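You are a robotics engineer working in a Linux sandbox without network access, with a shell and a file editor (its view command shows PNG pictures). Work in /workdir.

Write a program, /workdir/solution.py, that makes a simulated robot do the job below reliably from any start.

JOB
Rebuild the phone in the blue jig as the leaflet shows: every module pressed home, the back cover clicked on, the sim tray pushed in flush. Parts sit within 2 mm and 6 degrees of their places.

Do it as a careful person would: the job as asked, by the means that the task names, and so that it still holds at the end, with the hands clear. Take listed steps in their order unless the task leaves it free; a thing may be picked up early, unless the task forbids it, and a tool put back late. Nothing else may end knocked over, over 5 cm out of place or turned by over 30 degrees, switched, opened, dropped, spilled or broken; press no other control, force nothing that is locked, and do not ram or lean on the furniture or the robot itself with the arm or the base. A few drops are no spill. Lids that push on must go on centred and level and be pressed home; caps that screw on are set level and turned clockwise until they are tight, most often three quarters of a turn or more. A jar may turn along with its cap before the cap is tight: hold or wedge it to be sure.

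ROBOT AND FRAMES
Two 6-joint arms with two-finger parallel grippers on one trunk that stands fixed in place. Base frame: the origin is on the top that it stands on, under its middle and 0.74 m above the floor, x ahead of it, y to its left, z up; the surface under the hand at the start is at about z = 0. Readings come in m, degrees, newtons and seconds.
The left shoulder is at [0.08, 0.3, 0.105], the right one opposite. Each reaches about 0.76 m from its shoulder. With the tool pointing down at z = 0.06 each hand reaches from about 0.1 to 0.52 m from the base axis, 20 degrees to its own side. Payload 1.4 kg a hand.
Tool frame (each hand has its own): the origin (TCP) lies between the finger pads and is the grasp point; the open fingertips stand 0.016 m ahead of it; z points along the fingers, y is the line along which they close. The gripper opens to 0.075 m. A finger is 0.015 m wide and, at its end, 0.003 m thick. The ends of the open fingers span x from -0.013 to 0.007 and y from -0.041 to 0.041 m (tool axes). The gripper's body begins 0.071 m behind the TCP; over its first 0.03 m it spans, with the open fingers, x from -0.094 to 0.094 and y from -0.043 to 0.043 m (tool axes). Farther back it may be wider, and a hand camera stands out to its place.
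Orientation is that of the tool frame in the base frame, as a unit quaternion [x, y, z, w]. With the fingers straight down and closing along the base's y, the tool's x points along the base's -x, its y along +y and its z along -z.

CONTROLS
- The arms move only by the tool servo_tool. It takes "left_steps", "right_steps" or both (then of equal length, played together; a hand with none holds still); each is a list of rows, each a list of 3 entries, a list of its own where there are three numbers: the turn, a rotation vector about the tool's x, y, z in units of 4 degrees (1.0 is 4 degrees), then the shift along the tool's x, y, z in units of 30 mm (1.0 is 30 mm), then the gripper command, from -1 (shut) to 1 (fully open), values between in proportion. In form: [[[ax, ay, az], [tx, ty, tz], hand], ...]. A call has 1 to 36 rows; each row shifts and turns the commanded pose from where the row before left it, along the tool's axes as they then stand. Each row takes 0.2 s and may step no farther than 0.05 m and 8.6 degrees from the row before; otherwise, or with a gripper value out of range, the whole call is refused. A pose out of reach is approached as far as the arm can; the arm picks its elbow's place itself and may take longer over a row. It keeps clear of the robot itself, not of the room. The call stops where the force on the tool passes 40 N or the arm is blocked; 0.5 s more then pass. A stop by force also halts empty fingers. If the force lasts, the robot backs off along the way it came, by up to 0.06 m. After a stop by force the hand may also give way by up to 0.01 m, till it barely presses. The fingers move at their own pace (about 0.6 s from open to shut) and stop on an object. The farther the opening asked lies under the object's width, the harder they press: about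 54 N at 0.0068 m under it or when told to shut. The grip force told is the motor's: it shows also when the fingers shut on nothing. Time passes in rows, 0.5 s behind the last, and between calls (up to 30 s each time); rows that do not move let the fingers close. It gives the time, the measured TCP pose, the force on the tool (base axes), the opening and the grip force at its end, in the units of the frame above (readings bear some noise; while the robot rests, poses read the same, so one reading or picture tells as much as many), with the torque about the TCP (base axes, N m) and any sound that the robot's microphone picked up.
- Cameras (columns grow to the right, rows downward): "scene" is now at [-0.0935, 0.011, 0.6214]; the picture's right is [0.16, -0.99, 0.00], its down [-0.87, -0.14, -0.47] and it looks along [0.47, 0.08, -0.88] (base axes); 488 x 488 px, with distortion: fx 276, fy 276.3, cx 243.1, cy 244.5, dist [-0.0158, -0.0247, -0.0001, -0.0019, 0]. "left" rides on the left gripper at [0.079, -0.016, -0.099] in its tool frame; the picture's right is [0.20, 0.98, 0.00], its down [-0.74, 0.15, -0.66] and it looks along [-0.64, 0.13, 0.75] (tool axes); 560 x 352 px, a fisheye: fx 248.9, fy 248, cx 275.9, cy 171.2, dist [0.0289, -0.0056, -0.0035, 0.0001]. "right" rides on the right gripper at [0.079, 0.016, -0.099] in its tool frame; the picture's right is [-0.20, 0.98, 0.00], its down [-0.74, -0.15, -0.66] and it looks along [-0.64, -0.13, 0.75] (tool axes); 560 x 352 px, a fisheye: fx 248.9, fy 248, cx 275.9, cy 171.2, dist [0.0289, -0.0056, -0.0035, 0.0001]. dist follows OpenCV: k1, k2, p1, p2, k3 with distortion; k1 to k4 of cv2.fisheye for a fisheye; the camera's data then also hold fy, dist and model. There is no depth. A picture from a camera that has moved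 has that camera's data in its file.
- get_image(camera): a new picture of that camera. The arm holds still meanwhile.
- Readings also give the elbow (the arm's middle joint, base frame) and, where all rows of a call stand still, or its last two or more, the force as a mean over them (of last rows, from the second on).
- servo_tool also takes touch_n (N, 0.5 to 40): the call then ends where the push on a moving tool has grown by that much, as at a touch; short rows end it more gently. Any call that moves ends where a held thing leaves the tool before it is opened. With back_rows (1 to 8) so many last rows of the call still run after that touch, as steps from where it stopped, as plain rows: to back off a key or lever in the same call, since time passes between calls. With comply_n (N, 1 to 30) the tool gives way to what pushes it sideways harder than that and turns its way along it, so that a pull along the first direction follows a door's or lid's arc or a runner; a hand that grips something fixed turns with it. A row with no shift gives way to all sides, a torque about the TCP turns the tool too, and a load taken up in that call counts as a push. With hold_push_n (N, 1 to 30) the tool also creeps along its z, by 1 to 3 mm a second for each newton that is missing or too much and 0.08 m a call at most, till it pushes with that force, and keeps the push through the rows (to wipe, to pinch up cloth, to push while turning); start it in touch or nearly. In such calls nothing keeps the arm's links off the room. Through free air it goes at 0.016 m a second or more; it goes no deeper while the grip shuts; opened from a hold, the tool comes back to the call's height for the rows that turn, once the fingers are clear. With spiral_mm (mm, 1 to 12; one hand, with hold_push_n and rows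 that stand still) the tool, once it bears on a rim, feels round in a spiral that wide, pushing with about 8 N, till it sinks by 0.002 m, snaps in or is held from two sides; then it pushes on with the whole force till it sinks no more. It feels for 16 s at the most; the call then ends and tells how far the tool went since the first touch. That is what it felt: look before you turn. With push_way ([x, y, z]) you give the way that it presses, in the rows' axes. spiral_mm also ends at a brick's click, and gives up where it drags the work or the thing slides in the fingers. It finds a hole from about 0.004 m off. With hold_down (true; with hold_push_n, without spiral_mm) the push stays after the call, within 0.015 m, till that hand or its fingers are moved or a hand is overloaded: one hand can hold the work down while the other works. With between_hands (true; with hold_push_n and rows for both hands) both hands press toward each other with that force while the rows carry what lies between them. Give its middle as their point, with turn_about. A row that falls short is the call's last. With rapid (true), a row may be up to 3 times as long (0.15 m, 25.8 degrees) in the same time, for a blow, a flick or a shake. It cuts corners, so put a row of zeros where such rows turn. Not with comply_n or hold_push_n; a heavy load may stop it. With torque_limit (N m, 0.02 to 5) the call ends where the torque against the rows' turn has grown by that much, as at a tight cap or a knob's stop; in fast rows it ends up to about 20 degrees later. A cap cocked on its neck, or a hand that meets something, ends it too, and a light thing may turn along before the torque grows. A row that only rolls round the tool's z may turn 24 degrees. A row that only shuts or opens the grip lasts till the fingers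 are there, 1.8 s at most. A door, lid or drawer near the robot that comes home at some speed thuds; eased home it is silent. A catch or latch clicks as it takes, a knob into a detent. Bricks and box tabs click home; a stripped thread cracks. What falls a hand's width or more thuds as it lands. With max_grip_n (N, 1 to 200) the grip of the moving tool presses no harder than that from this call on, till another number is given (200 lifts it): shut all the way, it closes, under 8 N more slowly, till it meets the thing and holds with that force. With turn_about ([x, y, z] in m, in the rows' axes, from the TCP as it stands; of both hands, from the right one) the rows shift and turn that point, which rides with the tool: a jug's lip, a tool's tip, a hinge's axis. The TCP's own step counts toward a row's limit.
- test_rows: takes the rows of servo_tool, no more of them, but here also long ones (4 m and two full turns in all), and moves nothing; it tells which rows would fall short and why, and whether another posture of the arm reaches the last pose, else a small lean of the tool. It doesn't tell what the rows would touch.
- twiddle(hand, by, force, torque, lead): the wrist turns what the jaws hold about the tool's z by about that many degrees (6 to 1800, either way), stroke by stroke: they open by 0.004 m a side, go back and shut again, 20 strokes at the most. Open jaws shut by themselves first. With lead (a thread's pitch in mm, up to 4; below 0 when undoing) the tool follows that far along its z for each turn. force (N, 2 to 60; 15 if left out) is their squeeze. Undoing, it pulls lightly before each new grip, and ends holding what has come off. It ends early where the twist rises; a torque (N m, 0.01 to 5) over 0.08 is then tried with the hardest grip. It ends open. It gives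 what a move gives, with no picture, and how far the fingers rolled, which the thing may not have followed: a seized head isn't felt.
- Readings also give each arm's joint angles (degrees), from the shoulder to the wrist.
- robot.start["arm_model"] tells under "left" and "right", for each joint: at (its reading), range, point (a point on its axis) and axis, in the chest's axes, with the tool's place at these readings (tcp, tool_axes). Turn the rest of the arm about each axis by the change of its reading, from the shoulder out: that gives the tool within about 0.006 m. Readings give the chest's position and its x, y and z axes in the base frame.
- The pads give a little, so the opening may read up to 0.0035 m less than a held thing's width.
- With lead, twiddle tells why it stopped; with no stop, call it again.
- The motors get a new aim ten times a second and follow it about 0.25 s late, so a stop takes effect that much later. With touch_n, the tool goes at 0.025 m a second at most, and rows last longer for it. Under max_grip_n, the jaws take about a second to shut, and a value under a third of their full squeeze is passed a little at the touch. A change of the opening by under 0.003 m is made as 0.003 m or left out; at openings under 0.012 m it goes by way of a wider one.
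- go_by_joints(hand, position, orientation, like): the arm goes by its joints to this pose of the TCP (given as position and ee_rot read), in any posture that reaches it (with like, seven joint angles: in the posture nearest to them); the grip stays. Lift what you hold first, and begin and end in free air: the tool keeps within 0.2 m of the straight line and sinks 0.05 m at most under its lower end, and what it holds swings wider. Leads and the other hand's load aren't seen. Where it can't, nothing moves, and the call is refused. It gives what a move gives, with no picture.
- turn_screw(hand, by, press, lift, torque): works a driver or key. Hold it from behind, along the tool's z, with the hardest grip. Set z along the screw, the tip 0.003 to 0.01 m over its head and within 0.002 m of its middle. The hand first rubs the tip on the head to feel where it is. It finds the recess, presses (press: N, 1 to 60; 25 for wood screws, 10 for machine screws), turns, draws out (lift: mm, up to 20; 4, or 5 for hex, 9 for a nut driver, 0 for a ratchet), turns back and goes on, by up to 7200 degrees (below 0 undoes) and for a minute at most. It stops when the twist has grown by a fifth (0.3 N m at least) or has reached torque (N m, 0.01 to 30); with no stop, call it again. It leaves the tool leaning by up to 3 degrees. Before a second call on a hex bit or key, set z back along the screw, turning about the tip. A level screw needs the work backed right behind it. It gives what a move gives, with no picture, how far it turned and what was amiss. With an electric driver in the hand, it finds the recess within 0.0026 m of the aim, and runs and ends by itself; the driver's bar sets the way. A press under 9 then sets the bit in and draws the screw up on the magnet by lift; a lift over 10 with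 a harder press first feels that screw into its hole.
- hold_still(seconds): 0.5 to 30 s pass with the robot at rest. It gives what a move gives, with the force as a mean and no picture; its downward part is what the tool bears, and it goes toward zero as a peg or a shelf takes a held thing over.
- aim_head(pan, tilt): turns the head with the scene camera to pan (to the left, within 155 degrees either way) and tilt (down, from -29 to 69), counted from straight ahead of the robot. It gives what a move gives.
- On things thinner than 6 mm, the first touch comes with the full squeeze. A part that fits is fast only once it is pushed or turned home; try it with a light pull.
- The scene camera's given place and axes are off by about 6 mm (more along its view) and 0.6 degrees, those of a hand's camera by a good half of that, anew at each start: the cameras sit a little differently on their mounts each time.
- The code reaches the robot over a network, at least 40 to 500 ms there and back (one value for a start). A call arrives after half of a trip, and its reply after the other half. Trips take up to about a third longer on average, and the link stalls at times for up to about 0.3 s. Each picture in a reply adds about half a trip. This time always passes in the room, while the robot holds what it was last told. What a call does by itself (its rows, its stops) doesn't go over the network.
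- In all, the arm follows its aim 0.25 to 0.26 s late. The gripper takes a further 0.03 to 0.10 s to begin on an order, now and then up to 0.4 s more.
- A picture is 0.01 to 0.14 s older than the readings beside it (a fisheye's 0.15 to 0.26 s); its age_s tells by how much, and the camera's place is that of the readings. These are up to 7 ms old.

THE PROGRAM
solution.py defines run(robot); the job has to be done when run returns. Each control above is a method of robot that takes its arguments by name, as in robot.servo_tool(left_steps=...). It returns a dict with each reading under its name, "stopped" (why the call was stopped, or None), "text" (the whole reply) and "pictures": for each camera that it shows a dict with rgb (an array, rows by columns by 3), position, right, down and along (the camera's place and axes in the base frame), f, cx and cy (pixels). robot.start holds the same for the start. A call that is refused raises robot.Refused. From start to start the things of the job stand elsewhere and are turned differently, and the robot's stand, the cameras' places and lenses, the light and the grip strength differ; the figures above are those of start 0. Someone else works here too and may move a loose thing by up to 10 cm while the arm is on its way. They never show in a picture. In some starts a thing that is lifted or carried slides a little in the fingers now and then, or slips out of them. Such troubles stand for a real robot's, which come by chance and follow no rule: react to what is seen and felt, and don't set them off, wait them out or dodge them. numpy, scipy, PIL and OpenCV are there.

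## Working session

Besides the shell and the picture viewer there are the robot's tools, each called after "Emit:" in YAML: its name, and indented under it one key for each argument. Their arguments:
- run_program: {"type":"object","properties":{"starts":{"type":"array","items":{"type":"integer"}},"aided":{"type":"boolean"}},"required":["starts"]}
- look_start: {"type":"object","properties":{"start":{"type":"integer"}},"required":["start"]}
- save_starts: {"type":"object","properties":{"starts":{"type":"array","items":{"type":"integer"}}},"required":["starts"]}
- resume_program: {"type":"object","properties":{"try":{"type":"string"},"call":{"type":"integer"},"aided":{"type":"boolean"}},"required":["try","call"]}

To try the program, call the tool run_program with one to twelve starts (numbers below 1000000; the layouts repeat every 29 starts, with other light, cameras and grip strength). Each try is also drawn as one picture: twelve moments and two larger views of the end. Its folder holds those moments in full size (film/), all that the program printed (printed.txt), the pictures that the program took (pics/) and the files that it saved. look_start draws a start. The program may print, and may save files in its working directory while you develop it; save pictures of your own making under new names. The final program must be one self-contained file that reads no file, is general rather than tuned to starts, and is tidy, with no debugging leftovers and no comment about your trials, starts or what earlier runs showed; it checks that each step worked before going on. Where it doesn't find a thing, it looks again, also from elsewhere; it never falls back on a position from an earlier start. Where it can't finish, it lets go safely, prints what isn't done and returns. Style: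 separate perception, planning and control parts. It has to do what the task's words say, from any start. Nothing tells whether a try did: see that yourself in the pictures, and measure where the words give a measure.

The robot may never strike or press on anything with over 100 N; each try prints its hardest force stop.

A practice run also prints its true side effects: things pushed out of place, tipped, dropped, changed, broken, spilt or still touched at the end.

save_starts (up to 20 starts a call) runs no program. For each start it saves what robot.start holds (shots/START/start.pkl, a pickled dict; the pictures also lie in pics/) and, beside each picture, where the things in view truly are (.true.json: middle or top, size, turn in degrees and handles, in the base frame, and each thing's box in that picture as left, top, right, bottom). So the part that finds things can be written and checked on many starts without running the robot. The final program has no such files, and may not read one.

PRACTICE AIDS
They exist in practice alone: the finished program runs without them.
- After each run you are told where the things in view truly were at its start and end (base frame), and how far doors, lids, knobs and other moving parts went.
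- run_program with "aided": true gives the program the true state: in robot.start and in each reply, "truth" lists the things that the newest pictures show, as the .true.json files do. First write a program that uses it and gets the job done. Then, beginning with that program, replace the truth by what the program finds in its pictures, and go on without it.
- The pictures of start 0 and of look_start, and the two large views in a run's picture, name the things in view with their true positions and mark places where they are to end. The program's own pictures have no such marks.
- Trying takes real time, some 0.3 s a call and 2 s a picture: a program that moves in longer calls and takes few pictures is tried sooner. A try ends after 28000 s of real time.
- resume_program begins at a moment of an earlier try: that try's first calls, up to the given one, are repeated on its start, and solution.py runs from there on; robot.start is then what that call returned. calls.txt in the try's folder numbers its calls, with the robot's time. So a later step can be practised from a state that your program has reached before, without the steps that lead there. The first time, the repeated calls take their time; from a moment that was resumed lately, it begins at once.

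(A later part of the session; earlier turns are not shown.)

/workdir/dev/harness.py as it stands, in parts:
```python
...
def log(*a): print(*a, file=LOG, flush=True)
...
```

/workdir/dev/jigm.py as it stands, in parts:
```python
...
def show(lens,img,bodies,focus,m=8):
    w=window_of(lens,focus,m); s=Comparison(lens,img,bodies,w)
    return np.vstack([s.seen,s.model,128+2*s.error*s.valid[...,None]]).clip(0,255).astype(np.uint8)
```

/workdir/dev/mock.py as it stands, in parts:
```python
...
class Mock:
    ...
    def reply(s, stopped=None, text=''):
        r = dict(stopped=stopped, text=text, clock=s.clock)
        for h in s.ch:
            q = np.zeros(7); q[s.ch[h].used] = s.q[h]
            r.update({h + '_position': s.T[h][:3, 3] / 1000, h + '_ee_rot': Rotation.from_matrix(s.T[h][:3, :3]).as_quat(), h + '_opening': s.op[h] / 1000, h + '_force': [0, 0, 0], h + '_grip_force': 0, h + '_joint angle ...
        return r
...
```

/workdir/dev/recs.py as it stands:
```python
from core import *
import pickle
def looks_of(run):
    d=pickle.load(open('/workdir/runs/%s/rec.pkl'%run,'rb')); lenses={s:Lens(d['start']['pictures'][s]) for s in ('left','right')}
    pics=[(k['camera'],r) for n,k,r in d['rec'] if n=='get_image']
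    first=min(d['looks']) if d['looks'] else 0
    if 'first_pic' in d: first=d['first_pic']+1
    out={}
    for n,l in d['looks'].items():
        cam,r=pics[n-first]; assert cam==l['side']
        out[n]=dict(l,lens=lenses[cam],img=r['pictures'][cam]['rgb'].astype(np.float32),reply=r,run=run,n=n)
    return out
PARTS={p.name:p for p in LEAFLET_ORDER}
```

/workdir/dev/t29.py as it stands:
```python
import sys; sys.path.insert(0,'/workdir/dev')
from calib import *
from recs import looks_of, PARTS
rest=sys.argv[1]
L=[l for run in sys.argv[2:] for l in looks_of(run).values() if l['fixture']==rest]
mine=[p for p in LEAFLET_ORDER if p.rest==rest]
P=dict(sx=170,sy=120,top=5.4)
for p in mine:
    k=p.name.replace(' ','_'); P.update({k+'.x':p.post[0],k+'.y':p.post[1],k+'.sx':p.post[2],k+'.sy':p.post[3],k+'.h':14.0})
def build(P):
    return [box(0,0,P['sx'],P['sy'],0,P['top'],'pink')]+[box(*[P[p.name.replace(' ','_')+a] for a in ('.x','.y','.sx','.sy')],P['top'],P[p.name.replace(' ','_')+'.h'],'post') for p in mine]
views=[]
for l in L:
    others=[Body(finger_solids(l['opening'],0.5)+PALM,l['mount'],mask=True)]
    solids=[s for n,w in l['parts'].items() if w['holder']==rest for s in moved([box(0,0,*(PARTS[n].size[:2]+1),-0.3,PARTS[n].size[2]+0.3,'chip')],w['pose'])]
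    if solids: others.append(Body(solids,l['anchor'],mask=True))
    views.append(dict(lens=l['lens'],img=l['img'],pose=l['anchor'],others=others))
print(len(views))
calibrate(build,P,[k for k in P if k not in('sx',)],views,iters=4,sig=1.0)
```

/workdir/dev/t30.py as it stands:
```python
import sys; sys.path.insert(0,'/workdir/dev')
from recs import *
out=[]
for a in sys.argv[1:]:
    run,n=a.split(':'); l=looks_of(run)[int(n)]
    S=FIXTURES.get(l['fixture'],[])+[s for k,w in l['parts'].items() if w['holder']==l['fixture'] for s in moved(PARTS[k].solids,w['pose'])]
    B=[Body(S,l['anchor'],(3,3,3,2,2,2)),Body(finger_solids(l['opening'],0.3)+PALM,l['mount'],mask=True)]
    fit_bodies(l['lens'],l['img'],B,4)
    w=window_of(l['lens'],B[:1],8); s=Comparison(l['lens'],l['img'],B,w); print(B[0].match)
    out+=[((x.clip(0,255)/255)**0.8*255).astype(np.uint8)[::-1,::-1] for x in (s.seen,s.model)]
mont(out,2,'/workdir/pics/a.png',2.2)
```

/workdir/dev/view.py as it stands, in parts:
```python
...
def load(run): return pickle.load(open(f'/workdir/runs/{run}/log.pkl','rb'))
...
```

```bash
cd /workdir && sed -i "s/r = dict(stopped=stopped, text=text, clock=s.clock)/r = dict(stopped=stopped, text=text, clock=s.clock, heard='snap')/" dev/mock.py && (time OMP_NUM_THREADS=1 python dev/mock.py 0) 2>&1 | tail -20; grep -v "^   #" /tmp/mock/log.txt | tail -62 | cut -c1-170
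```

```text
TROUBLE radio shield the fingers missed it
TROUBLE battery the fingers missed it

real	0m52.586s
user	0m51.758s
sys	0m0.495s
drift [-0. -0.  0.] [-0.01 -0.01 -0.02]
landed [-0.02  0.01 -1.  ]
L94 jig m1.00 s0.0 jump [-0.  0. -0.] tip [ 22.3 -18.   41. ] | m0.99 e0.73 px1410 rel [ 0.  -0.5  0.8 -0.7 -2.  -0.1]
== @275 press  link strip right yaw 90 pitch 0 cost 2.9 wall 42
L95 jig m0.99 s0.1 jump [0. 0. 0.] tip [ 22.3 -18.   34.8]
touch [-0.02 -0.   -2.06]
lean 9 True
after [-0.68 -1.26 -7.26]
L96 jig m1.00 s0.1 jump [-0. -0. -0.] tip [ 21.6 -19.3  38. ] | m1.00 e0.75 px1704 rel [-0. -0.  0. -0. -0.  0.]
RESULT link strip None None
== @284 fit_in back cover wall 43
== @286 fetch back cover wall 43
== @286 choose back cover  wall 43
== @287 pick back cover left yaw -90 pitch -5 cost 7.4 wall 43
L98 bac m0.99 s0.1 jump [ 0. -0.  0.] tip [-0.   0.  52.1]
L99 bac m0.99 s0.2 jump [-0.  0. -0.] tip [ 0.   0.1 13.8]
L100 bac m0.99 s0.1 jump [ 0. -0.  0.] tip [0.  0.1 2.9]
L101 bac m1.00 s0.0 jump [-0. -0.  0.] tip [0.1 0.1 2.9]
held off [ 0.13  0.   -0.    0.   -0.    0.  ]
== @296 place  back cover left yaw -90 pitch -5 cost 7.4 wall 45
L102 jig m0.99 s0.1 jump [ 0. -0. -0.] tip [ 0.   0.2 47. ] | m1.00 e0.97 px5088 rel [-0.   0.1 16.1 -0.1 -0.   0. ]
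drift [ 0.   -0.05 -0.03] [-0.03 -0.04 -0.01]
drop 1.2 hover 4.5
L103 jig m0.99 s0.1 jump [-0. -0.  0.] tip [ 0.   0.1 35.4] | m1.00 e0.77 px5123 rel [-0.   0.   4.5 -0.  -0.1 -0. ]
drift [-0.   -0.04 -0.01] [-0.08 -0.03 -0.01]
L104 jig m0.99 s0.1 jump [-0.  0.  0.] tip [ 0.   0.1 31.1] | m0.99 e0.71 px5178 rel [-0.   0.   0.3 -0.1 -0.1  0. ]
drift [ 0.01 -0.03 -0.07] [-0.12 -0.07 -0.02]
landed [ 0.01  0.02 -0.99]
L105 jig m0.99 s0.3 jump [ 0. -0. -0.] tip [ 0.   0.1 43.1] | m0.99 e0.70 px5896 rel [ 0.1 -0.   0.1  0.   0.2  0. ]
== @306 press  back cover left yaw -90 pitch -5 cost 7.4 wall 48
L106 jig m0.98 s1.3 jump [ 0.  -0.1  0.3] tip [ 0.1 -0.  40.8]
touch [ 0.04  0.03 -1.99]
lean 9 True
after [-0.93  1.33 -5.76]
L107 jig m0.99 s0.9 jump [ 0.   0.  -0.3] tip [-0.9  1.4 45. ] | m1.00 e0.70 px5844 rel [ 0.  -0.  -0.   0.   0.1 -0. ]
RESULT back cover None None
== @315 fit_in sim tray wall 49
== @315 fetch sim tray wall 49
== @315 choose sim tray  wall 49
== @316 pick sim tray left yaw 0 pitch 30 cost 0.0 wall 49
L108 boa m0.99 s0.0 jump [ 0. -0.  0.] tip [ -8.  -28.2  52. ] | m0.99 e0.74 px1035 rel [-0.  0. -0.  0.  0. -0.]
L109 boa m0.99 s0.0 jump [0. 0. 0.] tip [ -8.  -28.1  21.8] | m0.99 e0.73 px976 rel [ 0.  0.  0.  0. -0. -0.]
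L110 boa m0.99 s0.1 jump [-0. -0. -0.] tip [ -8.  -28.1  13.2] | m0.99 e0.71 px935 rel [-0.  0.  0.  0. -0.  0.]
L111 boa m0.99 s0.1 jump [-0. -0.  0.] tip [ -8.  -28.1  13.2] | m0.99 e0.58 px514 rel [ 0.  0.  0.  0. -0.  0.]
held off [-0.03  0.   -0.   -0.   -0.01 -0.  ]
== @325 insert  sim tray left yaw 0 pitch 30 cost 0.0 wall 50
L112 jig m0.99 s0.1 jump [ 0. -0.  0.] tip [-69.3  29.1  26.3] | m1.00 e0.94 px517 rel [-44.2  -0.    2.   -0.    0.    0. ]
drift [-0.08 -0.02  0.12] [ 0.01  0.03 -0.03]
L113 jig m0.99 s0.0 jump [-0.  0. -0.] tip [-60.2  29.1  25.1] | m1.00 e0.59 px520 rel [-35.1  -0.    0.7  -0.   -0.   -0. ]
drift [-0.12 -0.02  0.16] [ 0.03 -0.04 -0.01]
insert 2 [-0.04 -0.01  0.8 ]
insert -1 [-0.04 -0.01  0.8 ]
insert -4 [-0.04  0.    0.79]
insert -7 [-0.06  0.06  0.74]
L114 jig m0.99 s0.0 jump [ 0. -0.  0.] tip [-67.2  29.1  24.4] | m0.99 e0.72 px436 rel [-17.9  -0.1  -0.    0.   -0.3   0.1]
== @337 push_flush sim tray wall 51
L115 jig m0.99 s0.1 jump [-0.  0.  0.] tip [-57.1  29.1  21.6]
lean 5 True
pushed [3.64 0.46 0.1 ]
L116 jig m0.98 s0.1 jump [-0. -0.  0.] tip [-49.2  29.1  21.5] | m0.00 e-0.13 px0 rel [-0.  0.  0. -0.  0.  0.]
RESULT sim tray None None
== @351 end
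```

Emit:
run_program:
  starts: [2,5,8,9]
  aided: true

```text
start 2: the program crashed; ended at 557 s after 480 calls; force stops 0; side effects: none; picture: runs/022_start2/film.png
truly, at the start (base frame, m): earpiece middle [0.297, 0.223, 0.017], turned -86.0 degrees; vibration motor middle [0.234, -0.192, 0.017], turned -76.0 degrees; phone battery middle [0.169, -0.181, 0.017], turned -76.0 degrees; loaded sim tray middle [0.241, 0.193, 0.015], turned -86.0 degrees; main board middle [0.19, 0.247, 0.016], turned -86.0 degrees; shield plate middle [0.184, 0.189, 0.015], turned -86.0 degrees; radio shield middle [0.299, 0.185, 0.015], turned -86.0 degrees; large camera middle [0.252, 0.258, 0.018], turned -86.0 degrees; small camera middle [0.294, 0.261, 0.018], turned -86.0 degrees; port board middle [0.187, -0.245, 0.016], turned -76.0 degrees; loudspeaker middle [0.244, -0.23, 0.017], turned -76.0 degrees; link strip middle [0.277, -0.174, 0.017], turned -76.0 degrees; back cover middle [0.44, -0.028, 0.004], turned 59.0 degrees; thumb nut middle [0.418, 0.39, 0.015], turned 90.0 degrees; beeper middle [0.362, 0.394, 0.014], turned -90.0 degrees; coin battery middle [0.332, 0.394, 0.016], turned -90.0 degrees
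truly, at the end (base frame, m): earpiece middle [0.301, 0.075, 0.028], turned -90.0 degrees; vibration motor middle [0.325, -0.024, 0.028], turned -97.0 degrees; phone battery middle [0.312, 0.007, 0.028], turned -90.0 degrees; loaded sim tray middle [0.241, 0.193, 0.015], turned -86.0 degrees; main board middle [0.318, 0.049, 0.029], turned -89.0 degrees; shield plate middle [0.308, 0.049, 0.031], turned -90.0 degrees; radio shield middle [0.333, 0.057, 0.031], turned -89.0 degrees; large camera middle [0.336, 0.075, 0.028], turned -90.0 degrees; small camera middle [0.32, 0.074, 0.028], turned -90.0 degrees; port board middle [0.318, -0.037, 0.027], turned -90.0 degrees; loudspeaker middle [0.304, -0.024, 0.028], turned -90.0 degrees; link strip middle [0.34, 0.002, 0.03], turned -90.0 degrees; back cover middle [0.431, -0.026, 0.004], turned 105.0 degrees; open phone frame middle [0.318, 0.02, 0.026], turned -90.0 degrees; socket clamp middle [0.272, 0.408, 0.016], turned -90.0 degrees; coin battery middle [0.332, 0.394, 0.016], turned -90.0 degrees
                                                            ~~^^^^^^^^^
  File "solution.py", line 1398, in fetch
    return self.pick(part, grasp), grasp
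           ~~~~~~~~~^^^^^^^^^^^^^
  File "solution.py", line 1493, in wrapped
    log('== @%d' % robot.n, _n, *[getattr(x, 'name', None) or (x.side + ' yaw %.0f pitch %.0f' % (yaw_of(x.pose @ pose(turn=(0, 180, 0))), -np.degrees(np.arcsin(x.pose[2, 0]))) + ' cost %.1f' % x.cost if isinstance(x, Grasp) else '') for x in a], 'wall %.0f' % (time.time() - T0)); return _f(*a, **k)
                                                                                                                                                                                                                                                                                                 ~~^^^^^^^^^
  File "solution.py", line 1237, in pick
    self.travel(hand, at_height(goal(), TRAVEL_HEIGHT), min(grasp.width + 8 + 0.1 * grasp.width, WIDEST))
    ~~~~~~~~~~~^^^^^^^^^^^^^^^^^^^^^^^^^^^^^^^^^^^^^^^^^^^^^^^^^^^^^^^^^^^^^^^^^^^^^^^^^^^^^^^^^^^^^^^^^^
  File "solution.py", line 1191, in travel
    if hand.move(*route, goal, opening=opening):
       ~~~~~~~~~^^^^^^^^^^^^^^^^^^^^^^^^^^^^^^^
  File "solution.py", line 1120, in move
    stopped = self._play(commands + commands[-1:], **options)
  File "solution.py", line 1074, in _play
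    self._read(self.robot.servo_tool(**self._rows(batch), **options), swing)
                                       ~~~~~~~~~~^^^^^^^
  File "solution.py", line 1064, in _rows
    return {f"{self.side}_steps": [[(turn_of(step) / 4).tolist(), (step[:3, 3] / 30).tolist(), grip]
                                     ~~~~~~~^^^^^^
  File "solution.py", line 45, in turn_of
    return Rotation.from_matrix(frame[..., :3, :3]).as_rotvec(degrees=True)
           ~~~~~~~~~~~~~~~~~~~~^^^^^^^^^^^^^^^^^^^^
  File "scipy/spatial/transform/_rotation.pyx", line 1159, in scipy.spatial.transform._rotation.Rotation.from_matrix
    u, s, vh = gufunc(a, signature=signature)
               ~~~~~~^^^^^^^^^^^^^^^^^^^^^^^^
    raise LinAlgError("SVD did not converge")
numpy.linalg.LinAlgError: SVD did not converge

start 5: the program ran to its end; ended at 641 s after 565 calls; force stops 0; side effects: none; picture: runs/022_start5/film.png
truly, at the start (base frame, m): earpiece middle [0.372, 0.288, 0.017], turned -108.0 degrees; vibration motor middle [0.249, -0.127, 0.017], turned -70.0 degrees; phone battery middle [0.183, -0.124, 0.017], turned -70.0 degrees; loaded sim tray middle [0.309, 0.281, 0.015], turned -108.0 degrees; main board middle [0.282, 0.35, 0.016], turned -108.0 degrees; shield plate middle [0.255, 0.298, 0.015], turned -108.0 degrees; radio shield middle [0.361, 0.252, 0.015], turned -108.0 degrees; large camera middle [0.344, 0.337, 0.018], turned -108.0 degrees; small camera middle [0.384, 0.324, 0.018], turned -108.0 degrees; port board middle [0.207, -0.185, 0.016], turned -70.0 degrees; loudspeaker middle [0.263, -0.165, 0.017], turned -70.0 degrees; link strip middle [0.29, -0.106, 0.017], turned -70.0 degrees; back cover middle [0.424, 0.022, 0.004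], turned 86.0 degrees; board rest middle [0.316, 0.308, 0.008], turned -108.0 degrees; thumb nut middle [0.418, 0.44, 0.015], turned 90.0 degrees; beeper middle [0.362, 0.444, 0.014], turned -90.0 degrees
truly, at the end (base frame, m): phone battery middle [0.234, -0.054, 0.007], turned -76.0 degrees; loaded sim tray middle [0.304, 0.099, 0.025], turned -90.0 degrees; back cover middle [0.318, 0.07, 0.031], turned -90.0 degrees; socket clamp middle [0.272, 0.458, 0.016], turned -90.0 degrees; board rest middle [0.316, 0.308, 0.008], turned -108.0 degrees; coin battery middle [0.332, 0.444, 0.016], turned -90.0 degrees; chip rest middle [0.308, 0.49, 0.01], turned -90.0 degrees; beeper middle [0.362, 0.444, 0.014], turned -90.0 degrees; processor middle [0.266, 0.53, 0.017], turned -90.0 degrees; flash drive middle [0.324, 0.508, 0.016], turned -90.0 degrees; hard disk middle [0.36, 0.52, 0.056], turned 0.0 degrees; module rest middle [0.235, -0.13, 0.007], turned -70.0 degrees; thumb nut middle [0.418, 0.44, 0.015], turned 90.0 degrees; thumb nut middle [0.478, 0.44, 0.015], turned 90.0 degrees; open phone frame middle [0.318, 0.07, 0.026], turned -90.0 degrees; yellow cloth middle [0.274, -0.671, 0.003], its own corners [[0.094, -0.517, 0.003], [0.12, -0.838, 0.003], [0.443, -0.819, 0.003], [0.417, -0.497, 0.003]], 100% lying open
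TROUBLE battery the right hand was stopped on its way

start 8: the program ran to its end; ended at 698 s after 536 calls; force stops 0; side effects: none; picture: runs/022_start8/film.png
truly, at the start (base frame, m): earpiece middle [0.276, 0.186, 0.017], turned -83.0 degrees; vibration motor middle [0.347, -0.177, 0.017], turned -94.0 degrees; phone battery middle [0.289, -0.147, 0.017], turned -94.0 degrees; loaded sim tray middle [0.222, 0.153, 0.015], turned -83.0 degrees; main board middle [0.168, 0.205, 0.016], turned -83.0 degrees; shield plate middle [0.165, 0.146, 0.015], turned -83.0 degrees; radio shield middle [0.281, 0.148, 0.015], turned -83.0 degrees; large camera middle [0.23, 0.218, 0.018], turned -83.0 degrees; small camera middle [0.272, 0.223, 0.018], turned -83.0 degrees; port board middle [0.285, -0.213, 0.016], turned -94.0 degrees; loudspeaker middle [0.344, -0.217, 0.017], turned -94.0 degrees; link strip middle [0.393, -0.175, 0.017], turned -94.0 degrees; back cover middle [0.126, -0.066, 0.004], turned 69.0 degrees; thumb nut middle [0.418, 0.39, 0.015], turned 90.0 degrees; beeper middle [0.362, 0.394, 0.014], turned -90.0 degrees; coin battery middle [0.332, 0.394, 0.016], turned -90.0 degrees
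truly, at the end (base frame, m): loaded sim tray middle [0.304, 0.048, 0.025], turned -90.0 degrees; back cover middle [0.318, 0.02, 0.031], turned -90.0 degrees; socket clamp middle [0.272, 0.408, 0.016], turned -90.0 degrees; coin battery middle [0.332, 0.394, 0.016], turned -90.0 degrees; chip rest middle [0.308, 0.44, 0.01], turned -90.0 degrees; processor middle [0.266, 0.48, 0.017], turned -90.0 degrees; beeper middle [0.362, 0.394, 0.014], turned -90.0 degrees; flash drive middle [0.324, 0.458, 0.016], turned -90.0 degrees; hard disk middle [0.36, 0.47, 0.056], turned 0.0 degrees; thumb nut middle [0.418, 0.39, 0.015], turned 90.0 degrees; board rest middle [0.217, 0.181, 0.008], turned -83.0 degrees; module rest middle [0.333, -0.174, 0.007], turned -94.0 degrees; thumb nut middle [0.478, 0.39, 0.015], turned 90.0 degrees; open phone frame middle [0.318, 0.02, 0.026], turned -90.0 degrees; computer test frame middle [0.333, 0.68, 0.025], turned -90.0 degrees; heat sink middle [0.488, 0.62, 0.006], turned -90.0 degrees

start 9: the program ran to its end; ended at 759 s after 566 calls; force stops 0; side effects: none; picture: runs/022_start9/film.png
truly, at the start (base frame, m): earpiece middle [0.351, 0.277, 0.017], turned -99.0 degrees; vibration motor middle [0.416, -0.094, 0.017], turned -81.0 degrees; phone battery middle [0.353, -0.078, 0.017], turned -81.0 degrees; loaded sim tray middle [0.29, 0.26, 0.015], turned -99.0 degrees; main board middle [0.252, 0.324, 0.016], turned -99.0 degrees; shield plate middle [0.234, 0.269, 0.015], turned -99.0 degrees; radio shield middle [0.346, 0.24, 0.015], turned -99.0 degrees; large camera middle [0.315, 0.321, 0.018], turned -99.0 degrees; small camera middle [0.357, 0.315, 0.018], turned -99.0 degrees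; port board middle [0.364, -0.143, 0.016], turned -81.0 degrees; loudspeaker middle [0.422, -0.134, 0.017], turned -81.0 degrees; link strip middle [0.461, -0.081, 0.017], turned -81.0 degrees; back cover middle [0.443, 0.152, 0.004], turned 4.0 degrees; board rest middle [0.292, 0.288, 0.008], turned -99.0 degrees; thumb nut middle [0.418, 0.44, 0.015], turned 90.0 degrees; beeper middle [0.362, 0.444, 0.014], turned -90.0 degrees
truly, at the end (base frame, m): loaded sim tray middle [0.304, 0.099, 0.025], turned -90.0 degrees; back cover middle [0.318, 0.07, 0.031], turned -90.0 degrees; board rest middle [0.292, 0.288, 0.008], turned -99.0 degrees; socket clamp middle [0.272, 0.458, 0.016], turned -90.0 degrees; coin battery middle [0.332, 0.444, 0.016], turned -90.0 degrees; beeper middle [0.362, 0.444, 0.014], turned -90.0 degrees; chip rest middle [0.308, 0.49, 0.01], turned -90.0 degrees; flash drive middle [0.324, 0.508, 0.016], turned -90.0 degrees; processor middle [0.266, 0.53, 0.017], turned -90.0 degrees; hard disk middle [0.36, 0.52, 0.056], turned 0.0 degrees; thumb nut middle [0.418, 0.44, 0.015], turned 90.0 degrees; thumb nut middle [0.478, 0.44, 0.015], turned 90.0 degrees; open phone frame middle [0.318, 0.07, 0.026], turned -90.0 degrees; module rest middle [0.402, -0.094, 0.007], turned -81.0 degrees; yellow cloth middle [0.274, -0.671, 0.003], its own corners [[0.094, -0.517, 0.003], [0.12, -0.838, 0.003], [0.443, -0.819, 0.003], [0.417, -0.497, 0.003]], 100% lying open; computer test frame middle [0.333, 0.73, 0.025], turned -90.0 degrees
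```

```bash
cd /workdir; for s in 2 5 8 9; do echo "#### $s"; grep -E "^(RESULT|TROUBLE|lean|after|drop)|NOTE|fit_in" runs/022_start$s/log.txt | grep -v "heard: snap'\]" | sed -E 's/array//g; s/ +/ /g' | awk '/fit_in/{printf "\n%s %s %s: ", $4,$5,$NF; next} /^RESULT/{next} {printf "%s | ", substr($0,1,130)}'; echo; done
```

```text
#### 2

port board 10: drop 6.439128337538076 hover 8.939128337538076 | lean 27 True | after [-0.78 0.77 0.13] | 
main board 79: drop 2.7282532512314894 hover 5.228253251231489 | lean 15 True | after [-0.16 -0.91 -0.2 ] | 
radio shield 159: drop 1.2 hover 3.7 | lean 15 True | after [-0.89 -1.57 0.54] | 
shield plate 216: drop 1.2 hover 3.7 | lean 21 True | after [-1.73 -0.61 0.62] | 
earpiece wall 291: drop 2.5667157761684223 hover 7.300000000000001 | lean 20 False | after [-0.28 -0.89 0.59] | 
small camera 349: drop 2.799943454137413 hover 7.399999999999999 |  #217 servo left rows 1 t=250.9 F=[-1.0, 0.7, -0.1] op=13.8 gf=0.1 NOTE ['heard: pop'] | lean 15 True | after [-0.06 -0.31 -0.59] | 
large camera 415: drop 2.8353769942794536 hover 7.899999999999999 | lean 15 True | after [ 0.05 -0.74 0.02] | 
vibration motor 497: drop 1.6221291205299124 hover 7.0 | lean 20 False | after [-0.34 2.7 -0.89] | 
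loudspeaker wall 610: drop 1.2 hover 7.100000000000001 | lean 15 True | after [-1.11 0.3 -0.05] | 
battery wall 672: drop 1.2409346377849175 hover 7.100000000000001 | lean 20 False | after [ 0.06 -0.78 -0.13] | 
link strip 737: drop 3.7451494258201663 hover 6.245149425820166 | lean 15 True | after [-0.33 0.65 0.9 ] | 
back cover 821: 
#### 5

port board 10: drop 5.382372211363695 hover 7.882372211363695 | lean 15 True | after [-0.39 2.28 0.31] | 
main board 111: drop 2.24114149229068 hover 4.74114149229068 | lean 15 True | after [ 0.03 -0.52 -0.91] | 
radio shield 184: drop 1.2 hover 3.7 | lean 15 True | after [-0.99 -0.16 0.2 ] | 
shield plate 265: drop 1.2 hover 3.7 | lean 15 True | after [-0.93 0.16 0.04] | 
earpiece wall 321: drop 1.8698751474611086 hover 7.300000000000001 | lean 20 False | after [-0.38 -1.38 -0.3 ] | 
small camera 378: drop 1.7855522295552113 hover 7.399999999999999 | lean 15 True | after [-0.6 -0.26 -0.97] | 
large camera 445: drop 2.7985913279667294 hover 7.899999999999999 | lean 9 True | after [-0.36 0.34 -0.28] | 
vibration motor 533: drop 1.0772626859803474 hover 7.0 | lean 20 False | after [-0.59 0.21 -0.23] | 
loudspeaker wall 612: drop 1.3183941230931495 hover 7.100000000000001 | lean 15 True | after [ 0.19 0.57 -0.8 ] | 
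battery wall 672:  #418 servo right rows 11 t=454.6 F=[0.6, 1.7, -0.4] op=28.2 gf=0.1 NOTE ['stopped in row 6 (right hand): the held thing left the  | TROUBLE battery the right hand was stopped on its way | 
link strip 699: drop 1.8207130760791657 hover 4.399999999999999 | lean 15 True | after [ 0.54 -0.37 0.1 ] | 
back cover 767: drop 1.2 hover 4.5 | lean 27 True | after [ 0.69 0.66 -0.89] | 
sim tray 910: lean 10 False | 
#### 8

port board 11: drop 5.617952144019579 hover 8.11795214401958 | lean 15 True | after [-2.02 1.13 0.23] | 
main board 94: drop 2.681735585056593 hover 5.181735585056593 | lean 21 True | after [-0.5 -1.1 -0.44] | 
radio shield 162: drop 1.2 hover 3.7 | lean 15 True | after [-0.77 -1.39 -0.09] | 
shield plate 224: drop 1.2 hover 3.7 | lean 21 True | after [ 0.41 -0.71 0.35] | 
earpiece wall 285: drop 0.6110535232267118 hover 7.300000000000001 | lean 20 False | after [-1.03 -1.01 -0.22] | 
small camera 348: drop 2.537829028417125 hover 7.399999999999999 | lean 15 True | after [-0.73 -0.14 0.07] | 
large camera 434: drop 3.480178359487759 hover 7.899999999999999 | lean 15 True | after [-0.75 -0.96 0.2 ] | 
vibration motor 492: drop 1.0924626486134699 hover 7.0 | lean 20 False | after [-1.36 0.18 -0.7 ] | 
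loudspeaker wall 562: drop 1.3270091073490207 hover 7.100000000000001 | lean 15 True | after [-0.1 -0.15 -0.49] | 
battery wall 641: drop 1.9624805291499534 hover 7.100000000000001 | lean 20 False | after [0.19 0.69 1.64] | 
link strip 711: drop 3.9928536710773983 hover 6.492853671077398 | lean 15 True | after [-0.09 0.26 0.24] | 
back cover 799: drop 1.2 hover 4.5 | lean 27 True | after [-0.17 0.45 -0.67] | 
sim tray 956: lean 10 False | 
#### 9

port board 10: drop 6.682553232780258 hover 9.182553232780258 | lean 21 True | after [-1.99 0.68 0.75] | 
main board 84: drop 1.621362273125424 hover 4.5 | lean 15 True | after [ 0.21 -1.5 -0.62] | 
radio shield 170: drop 1.2 hover 3.7 | lean 9 True | after [ 0.37 -0.48 0.59] | 
shield plate 221: drop 1.2 hover 3.7 | lean 21 True | after [ 0.57 -1.54 0.12] | 
earpiece wall 288: drop 1.5138137810938588 hover 7.300000000000001 | lean 20 False | after [ 0.21 -1.3 -0.31] | 
small camera 355: drop 1.4634480392629676 hover 7.399999999999999 |  #220 servo left rows 1 t=291.1 F=[-0.7, 1.2, -1.1] op=14.0 gf=0.0 NOTE ['heard: pop'] | lean 15 True | after [-0.51 1.09 -0.19] | 
large camera 431: drop 3.178154421542427 hover 7.899999999999999 | lean 15 True | after [ 0.51 -0.74 0.11] | 
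vibration motor 507: drop 0.6925452262831371 hover 7.0 | lean 20 False | after [-1.08 0.99 -0.13] | 
loudspeaker wall 585: drop 2.2233582390170064 hover 7.100000000000001 | lean 15 True | after [-1.14 0.3 -0.08] | 
battery wall 668: drop 1.698761520925764 hover 7.100000000000001 | lean 20 False | after [0.35 2.27 0.6 ] | 
link strip 765: drop 3.986268336584949 hover 6.486268336584949 | lean 15 True | after [-0.47 -0.69 0.29] | 
back cover 858: drop 1.2 hover 4.5 | lean 27 True | after [-0.9 0.38 -0.7 ] | 
sim tray 984: lean 10 False | 
```

```bash
cd /workdir && show(){ awk -v a="$2" -v b="$3" '$0~a{f=1} f&&$0~b{exit} f' runs/$1/log.txt | sed -E 's/array//g; s/ +/ /g' | cut -c1-${4:-200}; }; show 022_start2 "place small camera" "fit_in large" ; echo; show 022_start5 "pick battery" "fit_in link" 260; python - <<'EOF'
import pickle
d=pickle.load(open('/workdir/runs/022_start2/rec.pkl','rb')); print(d['rec'][216][2]['text'][:900]); print(d['rec'][216][2].keys())
d=pickle.load(open('/workdir/runs/022_start5/rec.pkl','rb')); print(d['rec'][417][2]['text'][:600]); print(d['rec'][417][2]['stopped'])
EOF
```

```text
== @406 pick battery right yaw 90 pitch 0 cost 6.8 wall 673
 #407 servo right rows 18 t=443.3 F=[-0.4, -1.5, -0.4] op=55.0 gf=0.1 
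 #408 picture 106 right
L106 mod m0.83 s2.1 jump [ 0.7 -1.3 0.5] tip [-44. 23.2 54.4] | m0.89 e0.67 px2217 rel [-0.2 0.3 0. 0. -0. 0. ] TRUE [ 183. -124. 17.] 20 tilt 0
 #409 servo right rows 2 t=444.9 F=[0.9, 0.3, 0.9] op=55.0 gf=0.1 
 #410 picture 107 right
L107 mod m0.81 s1.8 jump [-0.1 0.3 0.1] tip [-47.4 24.1 25.8] | m0.89 e0.62 px2616 rel [-0.1 0.4 0. -0. -0. -0. ] TRUE [ 183. -124. 17.] 20 tilt 0
 #411 servo right rows 3 t=446.8 F=[0.0, 0.1, 0.2] op=55.0 gf=0.0 
 #412 servo right rows 2 t=447.8 F=[-1.0, -1.6, -0.5] op=55.0 gf=0.0 
 #413 servo right rows 2 t=448.9 F=[0.6, 0.3, -0.7] op=55.0 gf=0.2 
 #414 picture 108 right
L108 mod m0.80 s1.1 jump [ 0.4 -0.2 -0.2] tip [-46.2 24.6 17.2] | m0.87 e0.60 px2786 rel [-0.2 0.4 0. -0. -0. -0. ] TRUE [ 183. -124. 17.] 20 tilt 0
 #415 servo right rows 4 {'max_grip_n': 15} t=450.9 F=[-0.1, -0.1, 0.6] op=42.0 gf=9.3 
 #416 picture 109 right
L109 mod m0.80 s0.6 jump [ 0.1 -0. -0.1] tip [-46.4 24.6 16.9] | m0.84 e0.56 px2164 rel [-0.5 0.4 0. -0. -0. -0.2] TRUE [ 183. -124. 17.] 20 tilt 0
held off [ 0.01 0. 0.09 0. -0.21 0. ]
 #417 servo right rows 3 t=452.7 F=[-0.1, -0.8, -2.1] op=42.0 gf=9.6 
== @417 place battery right yaw 90 pitch 0 cost 6.8 wall 694
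 #418 servo right rows 11 t=454.6 F=[0.6, 1.7, -0.4] op=28.2 gf=0.1 NOTE ['stopped in row 6 (right hand): the held thing left the tool; the commanded pose is now the measured one']
TROUBLE battery the right hand was stopped on its way
 #419 servo right rows 1 t=455.7 F=[0.4, -0.1, 0.4] op=32.3 gf=0.0 
 #420 servo right rows 2 t=456.7 F=[0.0, 1.0, -0.8] op=32.3 gf=0.1 
RESULT battery (([234., -54., 7.]), 14.0, 10, ([ 0., 15.])) (([318., 70., 26.]), 0.0, 0, ([22., 30.]))
clock: 250.9
left_position: [0.3217, 0.082, 0.0461]
left_ee_rot: [-0.015, 1.0, 0.012, -0.02]
left_force: [-1.0, 0.7, -0.1]
left_torque: [-0.05, -0.02, 0.05]
left_opening: 0.0138
left_grip_force: 0.1
left_joint angles: [35.2, 27.0, 0.0, 89.5, 66.1, 89.7, 36.9]
left_elbow: [0.1741, 0.219, 0.3397]
right_position: [0.2319, -0.3499, 0.1288]
right_ee_rot: [-0.003, 1.0, 0.022, -0.002]
right_force: [0.3, -0.9, 0.0]
right_torque: [-0.02, -0.01, 0.02]
right_opening: 0.02
right_grip_force: 0.1
right_joint angles: [-14.7, -10.3, 0.0, 113.2, 78.0, 87.7, -15.1]
right_elbow: [0.0342, -0.2931, 0.3649]
left joints allow a turn about the tool's z of: [160.0, -80.0]
chest position: [-0.0001, 0.0001, 0.105]
chest axes: [[1.0, 0.0, 0.0], [0.0, 1.0, 0.0], [0.0, 0.0, 1.0]]
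head pan, tilt: [0.6, 57.9]
heard: pop
dict_keys(['stopped', 'text', 'clock', 'left_position', 'left_ee_rot', 'left_force', 'left_torque', 'left_opening', 'left_grip_force', 'left_joint angles', 'left_elbow', 'right_position', 'right_ee_rot', 'right_force', 'right_torque', 'right_opening', 'right_grip_force', 'right_joint angles', 'right_elbow', "left joints allow a turn about the tool's z of", 'chest position', 'chest axes', 'head pan, tilt', 'heard', 'truth', 'pictures'])
clock: 454.6
left_position: [0.2171, 0.35, 0.1291]
left_ee_rot: [-0.015, 0.999, -0.013, -0.027]
left_force: [-0.2, -0.8, 0.7]
left_torque: [-0.04, 0.01, -0.01]
left_opening: 0.0199
left_grip_force: 0.0
left_joint angles: [-14.9, -11.0, 0.0, 114.3, 80.2, 89.2, -13.2]
left_elbow: [0.0302, 0.292, 0.3642]
right_position: [0.2559, 0.0, 0.0726]
right_ee_rot: [0.755, -0.655, 0.008, -0.044]
right_force: [0.6, 1.7, -0.4]
right_torque: [-0.03, 0.04, 0.03]
right_opening: 0.0282
right_grip_force: 0.1
right_joint angles: [61.9, 22.9, 0.0, 88.6, 63.8, 92.0, -36.3]
right_elbow: [0.1181, -0.192, 0.3479]
right
stopped in row 6 (right hand): the held thing left the tool; the commanded pose is now the measured one
```

```bash
cd /workdir && cat > dev/show.sh <<'EOF'
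#!/bin/bash
# show.sh RUN from to [width]
awk -v a="$2" -v b="$3" '!f&&$0~a{f=1;print;next} f&&$0~b{exit} f' /workdir/runs/$1/log.txt | sed -E 's/array//g; s/ +/ /g' | cut -c1-${4:-200}
EOF
chmod +x dev/show.sh; dev/show.sh 022_start2 "place small" "fit_in"; dev/show.sh 022_start9 "place small" "fit_in" | tail -32; python - <<'EOF'
import pickle
for run,a,b in (('022_start2',205,232),('022_start9',212,235)):
    d=pickle.load(open('/workdir/runs/%s/rec.pkl'%run,'rb')); last=None
    for i in range(a,b):
        T=d['rec'][i][2].get('truth') or []
        s=[(t['name'][:7],[round(x*1000) for x in t['centre']],t['yaw'],t['tilt'],[round(x*1000) for x in t['foot_top_z']]) for t in T if t['name'] in('earpiece','radio shield','shield plate','main board')]
        if s!=last: print(i+1,s)
        last=s
EOF
```

```text
206 [('earpiec', [301, 75, 28], -89.0, 0, [25, 31]), ('main bo', [318, 49, 29], -90.0, 0, [28, 31]), ('shield ', [308, 49, 31], -90.0, 0, [29, 32]), ('radio s', [333, 57, 31], -90.0, 0, [29, 32])]
217 [('earpiec', [301, 75, 28], -90.0, 0, [25, 31]), ('main bo', [318, 49, 29], -90.0, 0, [28, 31]), ('shield ', [308, 49, 31], -90.0, 0, [29, 32]), ('radio s', [333, 57, 31], -89.0, 0, [29, 32])]
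218 [('earpiec', [302, 75, 28], -90.0, 5, [25, 32]), ('main bo', [318, 49, 31], -90.0, 5, [28, 35]), ('shield ', [308, 49, 32], -91.0, 5, [29, 35]), ('radio s', [333, 57, 34], -90.0, 5, [32, 36])]
213 [('earpiec', [301, 125, 28], -90.0, 0, [25, 31]), ('main bo', [318, 99, 29], -90.0, 0, [28, 31]), ('shield ', [308, 99, 31], -90.0, 0, [29, 32]), ('radio s', [333, 107, 31], -90.0, 0, [29, 32])]
220 [('earpiec', [302, 125, 28], -90.0, 0, [25, 31]), ('main bo', [318, 99, 29], -90.0, 0, [28, 31]), ('shield ', [308, 99, 31], -90.0, 0, [29, 32]), ('radio s', [333, 107, 31], -89.0, 0, [29, 32])]
221 [('earpiec', [303, 125, 38], -91.0, 5, [34, 41]), ('main bo', [319, 99, 37], -91.0, 5, [34, 40]), ('shield ', [309, 99, 39], -90.0, 5, [36, 41]), ('radio s', [334, 106, 40], -90.0, 7, [37, 42])]
223 [('earpiec', [302, 125, 28], -90.0, 0, [25, 31]), ('main bo', [318, 99, 29], -90.0, 0, [28, 31]), ('shield ', [308, 99, 31], -90.0, 0, [29, 32]), ('radio s', [333, 107, 31], -89.0, 0, [29, 32])]
229 [('earpiec', [302, 125, 27], -90.0, 0, [24, 30]), ('main bo', [318, 99, 29], -90.0, 0, [28, 31]), ('shield ', [308, 99, 31], -90.0, 0, [29, 32]), ('radio s', [333, 107, 31], -89.0, 0, [29, 32])]
230 [('earpiec', [301, 125, 27], -90.0, 0, [24, 30]), ('main bo', [318, 99, 29], -90.0, 0, [28, 31]), ('shield ', [308, 99, 31], -90.0, 0, [29, 32]), ('radio s', [333, 107, 31], -89.0, 0, [29, 32])]
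231 [('earpiec', [301, 125, 28], -90.0, 0, [25, 31]), ('main bo', [318, 99, 29], -90.0, 0, [28, 31]), ('shield ', [308, 99, 31], -90.0, 0, [29, 32]), ('radio s', [333, 107, 31], -89.0, 0, [29, 32])]
```

```bash
cd /workdir && dev/show.sh 022_start2 "place +small" "fit_in" 180; dev/show.sh 022_start9 "place +small" "fit_in" 180 | grep -v picture | tail -26
```

```text
== @208 place small camera left yaw 0 pitch 0 cost 0.0 wall 366
 #209 servo left rows 10 t=242.5 F=[1.7, -1.3, 1.0] op=11.2 gf=16.4 
 #210 picture 59 left
L59 jig m0.91 s1.9 jump [-0. -0.2 0.2] tip [ 3.4 54.4 46.5] | m0.84 e0.81 px321 rel [ 1.3 -0.8 19.5 0.5 1. 0.1] TRUE [320. 74. 48.] 0 tilt 0
drift [ 0.28 0.01 -0.06] [-0.02 0.81 0.05]
drop 2.799943454137413 hover 7.399999999999999
 #211 servo left rows 2 t=244.3 F=[1.5, -0.3, -0.5] op=11.2 gf=15.9 
 #212 servo left rows 2 t=245.4 F=[0.0, -0.1, 0.4] op=11.2 gf=16.4 
 #213 servo left rows 2 t=246.5 F=[-0.6, 0.2, 0.9] op=11.2 gf=16.2 
 #214 picture 60 left
L60 jig m0.92 s0.8 jump [-0.2 0.1 0.2] tip [ 1.3 55. 34.4] | m0.85 e0.56 px315 rel [-0.9 -0.1 7.3 0.2 2.7 -0.1] TRUE [318. 75. 36.] -1 tilt 0
drift [ 0.52 -0. -0.09] [-0. 2.54 0. ]
 #215 servo left rows 4 t=248.8 F=[-0.5, 0.3, 1.0] op=11.2 gf=16.1 
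 #216 picture 61 left
L61 jig m0.92 s0.5 jump [-0. 0. 0.1] tip [ 2. 54.6 30.5] | m0.71 e0.54 px261 rel [ 0.4 -0.5 3.3 0.1 -1.4 -0.1] TRUE [319. 75. 32.] -1 tilt 0
drift [-0.22 0. -0.01] [-0. -1.52 0.01]
landed [ 0.24 -0.51 0.44]
 #217 servo left rows 1 t=250.9 F=[-1.0, 0.7, -0.1] op=13.8 gf=0.1 NOTE ['heard: pop']
 #218 servo left rows 4 t=252.4 F=[0.4, 0.5, -0.5] op=15.1 gf=0.1 NOTE ['heard: snap']
 #219 picture 62 left
L62 jig m0.84 s16.9 jump [-0.3 -0.2 -2.4] tip [ 3.2 53.3 38.3] | m0.86 e0.70 px492 rel [ 0.2 -0.1 1.5 0.5 -2.2 -1.1] TRUE [321. 75. 32.] -1 tilt 5
== @219 press small camera left yaw 0 pitch 0 cost 0.0 wall 391
 #220 servo left rows 2 t=254.4 F=[3.4, -2.1, -0.1] op=0.0 gf=39.7 
 #221 servo left rows 2 t=255.5 F=[-4.9, 4.2, -1.6] op=0.0 gf=39.9 
 #222 servo left rows 2 t=256.6 F=[-1.1, 0.8, -1.1] op=0.0 gf=40.4 
 #223 servo left rows 2 t=257.7 F=[0.9, -1.4, -0.4] op=0.0 gf=40.4 
 #224 picture 63 left
L63 jig m0.85 s6.7 jump [ 0.2 0.6 -0.7] tip [ 3. 55.8 37.1]
 #225 servo left rows 2 t=259.6 F=[2.3, -1.2, -0.5] op=0.0 gf=40.5 
 #226 servo left rows 2 t=260.8 F=[-4.6, 3.3, -1.4] op=0.0 gf=40.0 
 #227 picture 64 left
L64 jig m0.83 s2.2 jump [-0.4 -0.1 -0.3] tip [ 1.4 55.4 36.3]
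 #228 servo left rows 3 t=262.8 F=[-0.3, -0.4, 2.7] op=0.0 gf=40.4 
touch [ 0.21 -0.27 0.23]
 #229 servo left rows 3 t=264.1 F=[4.5, -2.3, 11.4] op=0.0 gf=40.3 
 #230 servo left rows 3 t=265.4 F=[-1.2, 2.1, 15.3] op=0.0 gf=39.5 NOTE ['heard: snap']
 #231 servo left rows 5 t=267.1 F=[0.8, -0.1, 1.7] op=0.0 gf=39.8 
lean 15 True
after [-0.06 -0.31 -0.59]
 #232 servo left rows 3 t=268.4 F=[0.6, -0.3, -0.9] op=0.0 gf=39.9 
 #233 servo left rows 1 t=269.3 F=[0.6, 0.9, 0.2] op=20.0 gf=0.1 
 #234 picture 65 left
L65 jig m0.85 s2.4 jump [ 0.4 0.1 -0.1] tip [ 2.7 53.4 46.5] | m0.93 e0.72 px540 rel [ 0.1 -0.2 0.2 -0.4 0.6 -2.2] TRUE [321. 75. 31.] -1 tilt 5
RESULT small camera (([321., 75., 31.]), -1.0, 5, ([26., 35.])) (([318., 20., 28.]), -1.0, 5, ([22., 34.]))
L60 jig m0.90 s1.4 jump [-0.3 -0.1 0.3] tip [ 1.4 54.8 36.5] | m0.89 e0.70 px331 rel [ 0.1 -0.3 8.2 -0.2 1.7 0.1] TRUE [319. 125. 38.] 0 tilt 0
drift [-0.45 0.06 -0.23] [0.04 1.67 0.02]
 #218 servo left rows 5 t=288.6 F=[0.9, -0.8, 0.9] op=11.0 gf=18.1 
L61 jig m0.90 s1.8 jump [-0.1 -0.1 -0.2] tip [ 2.3 55.1 29.3] | m0.84 e0.61 px268 rel [ 1.5 0. 0.8 -0.1 -1.2 0.1] TRUE [320. 125. 31.] 0 tilt 1
drift [-0.84 0.07 -0.23] [ 0.04 -1.19 0.02]
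landed [ 0.59 -0.03 -0.77]
 #220 servo left rows 1 t=291.1 F=[-0.7, 1.2, -1.1] op=14.0 gf=0.0 NOTE ['heard: pop']
 #221 servo left rows 4 t=292.7 F=[-0.3, -1.0, -1.1] op=14.4 gf=0.1 
L62 jig m0.63 s6.2 jump [ 0. 0.5 -1.2] tip [ 3.2 53.9 39.9] | m0.59 e0.08 px502 rel [-0.9 0.3 0.9 -1.8 2. -4.4] TRUE [321. 124. 40.] 0 tilt 5
== @222 press small camera left yaw 0 pitch 0 cost 0.0 wall 406
 #223 servo left rows 2 t=295.5 F=[-0.6, 0.6, -1.3] op=0.0 gf=2.3 NOTE ['heard: snap']
 #224 servo left rows 2 t=296.7 F=[-0.5, -0.9, 0.4] op=0.0 gf=2.0 
L63 jig m0.92 s4.5 jump [ 0.4 -0.5 1. ] tip [ 3. 54.4 38.4]
 #226 servo left rows 2 t=298.9 F=[1.5, -0.3, 0.7] op=0.0 gf=1.8 
L64 jig m0.92 s2.1 jump [-0.2 0.6 0.1] tip [ 1.6 55.4 37.3]
 #228 servo left rows 4 t=301.4 F=[-0.9, 0.7, 0.6] op=0.0 gf=1.7 
touch [-0.39 1.18 1.08]
 #229 servo left rows 3 t=302.8 F=[1.2, 0.0, 10.5] op=0.0 gf=2.3 
 #230 servo left rows 3 t=304.2 F=[0.1, 0.6, 14.2] op=0.0 gf=2.0 NOTE ['heard: snap']
 #231 servo left rows 5 t=306.1 F=[0.8, -0.1, 2.3] op=0.0 gf=2.2 
lean 15 True
after [-0.51 1.09 -0.19]
 #232 servo left rows 3 t=307.5 F=[0.0, 0.1, -1.4] op=0.0 gf=2.0 
 #233 servo left rows 1 t=309.0 F=[-0.6, 0.6, 0.7] op=20.0 gf=0.0 
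L65 jig m0.91 s1.6 jump [0.4 0.1 0.3] tip [ 2.3 55.5 47.3] | m0.88 e0.72 px560 rel [-0.4 -0.1 0.3 -0.8 1.6 -2.3] TRUE [320. 125. 28.] 0 tilt 0
RESULT small camera (([320., 125., 28.]), 0.0, 0, ([25., 32.])) (([318., 70., 26.]), 0.0, 0, ([22., 30.]))
```

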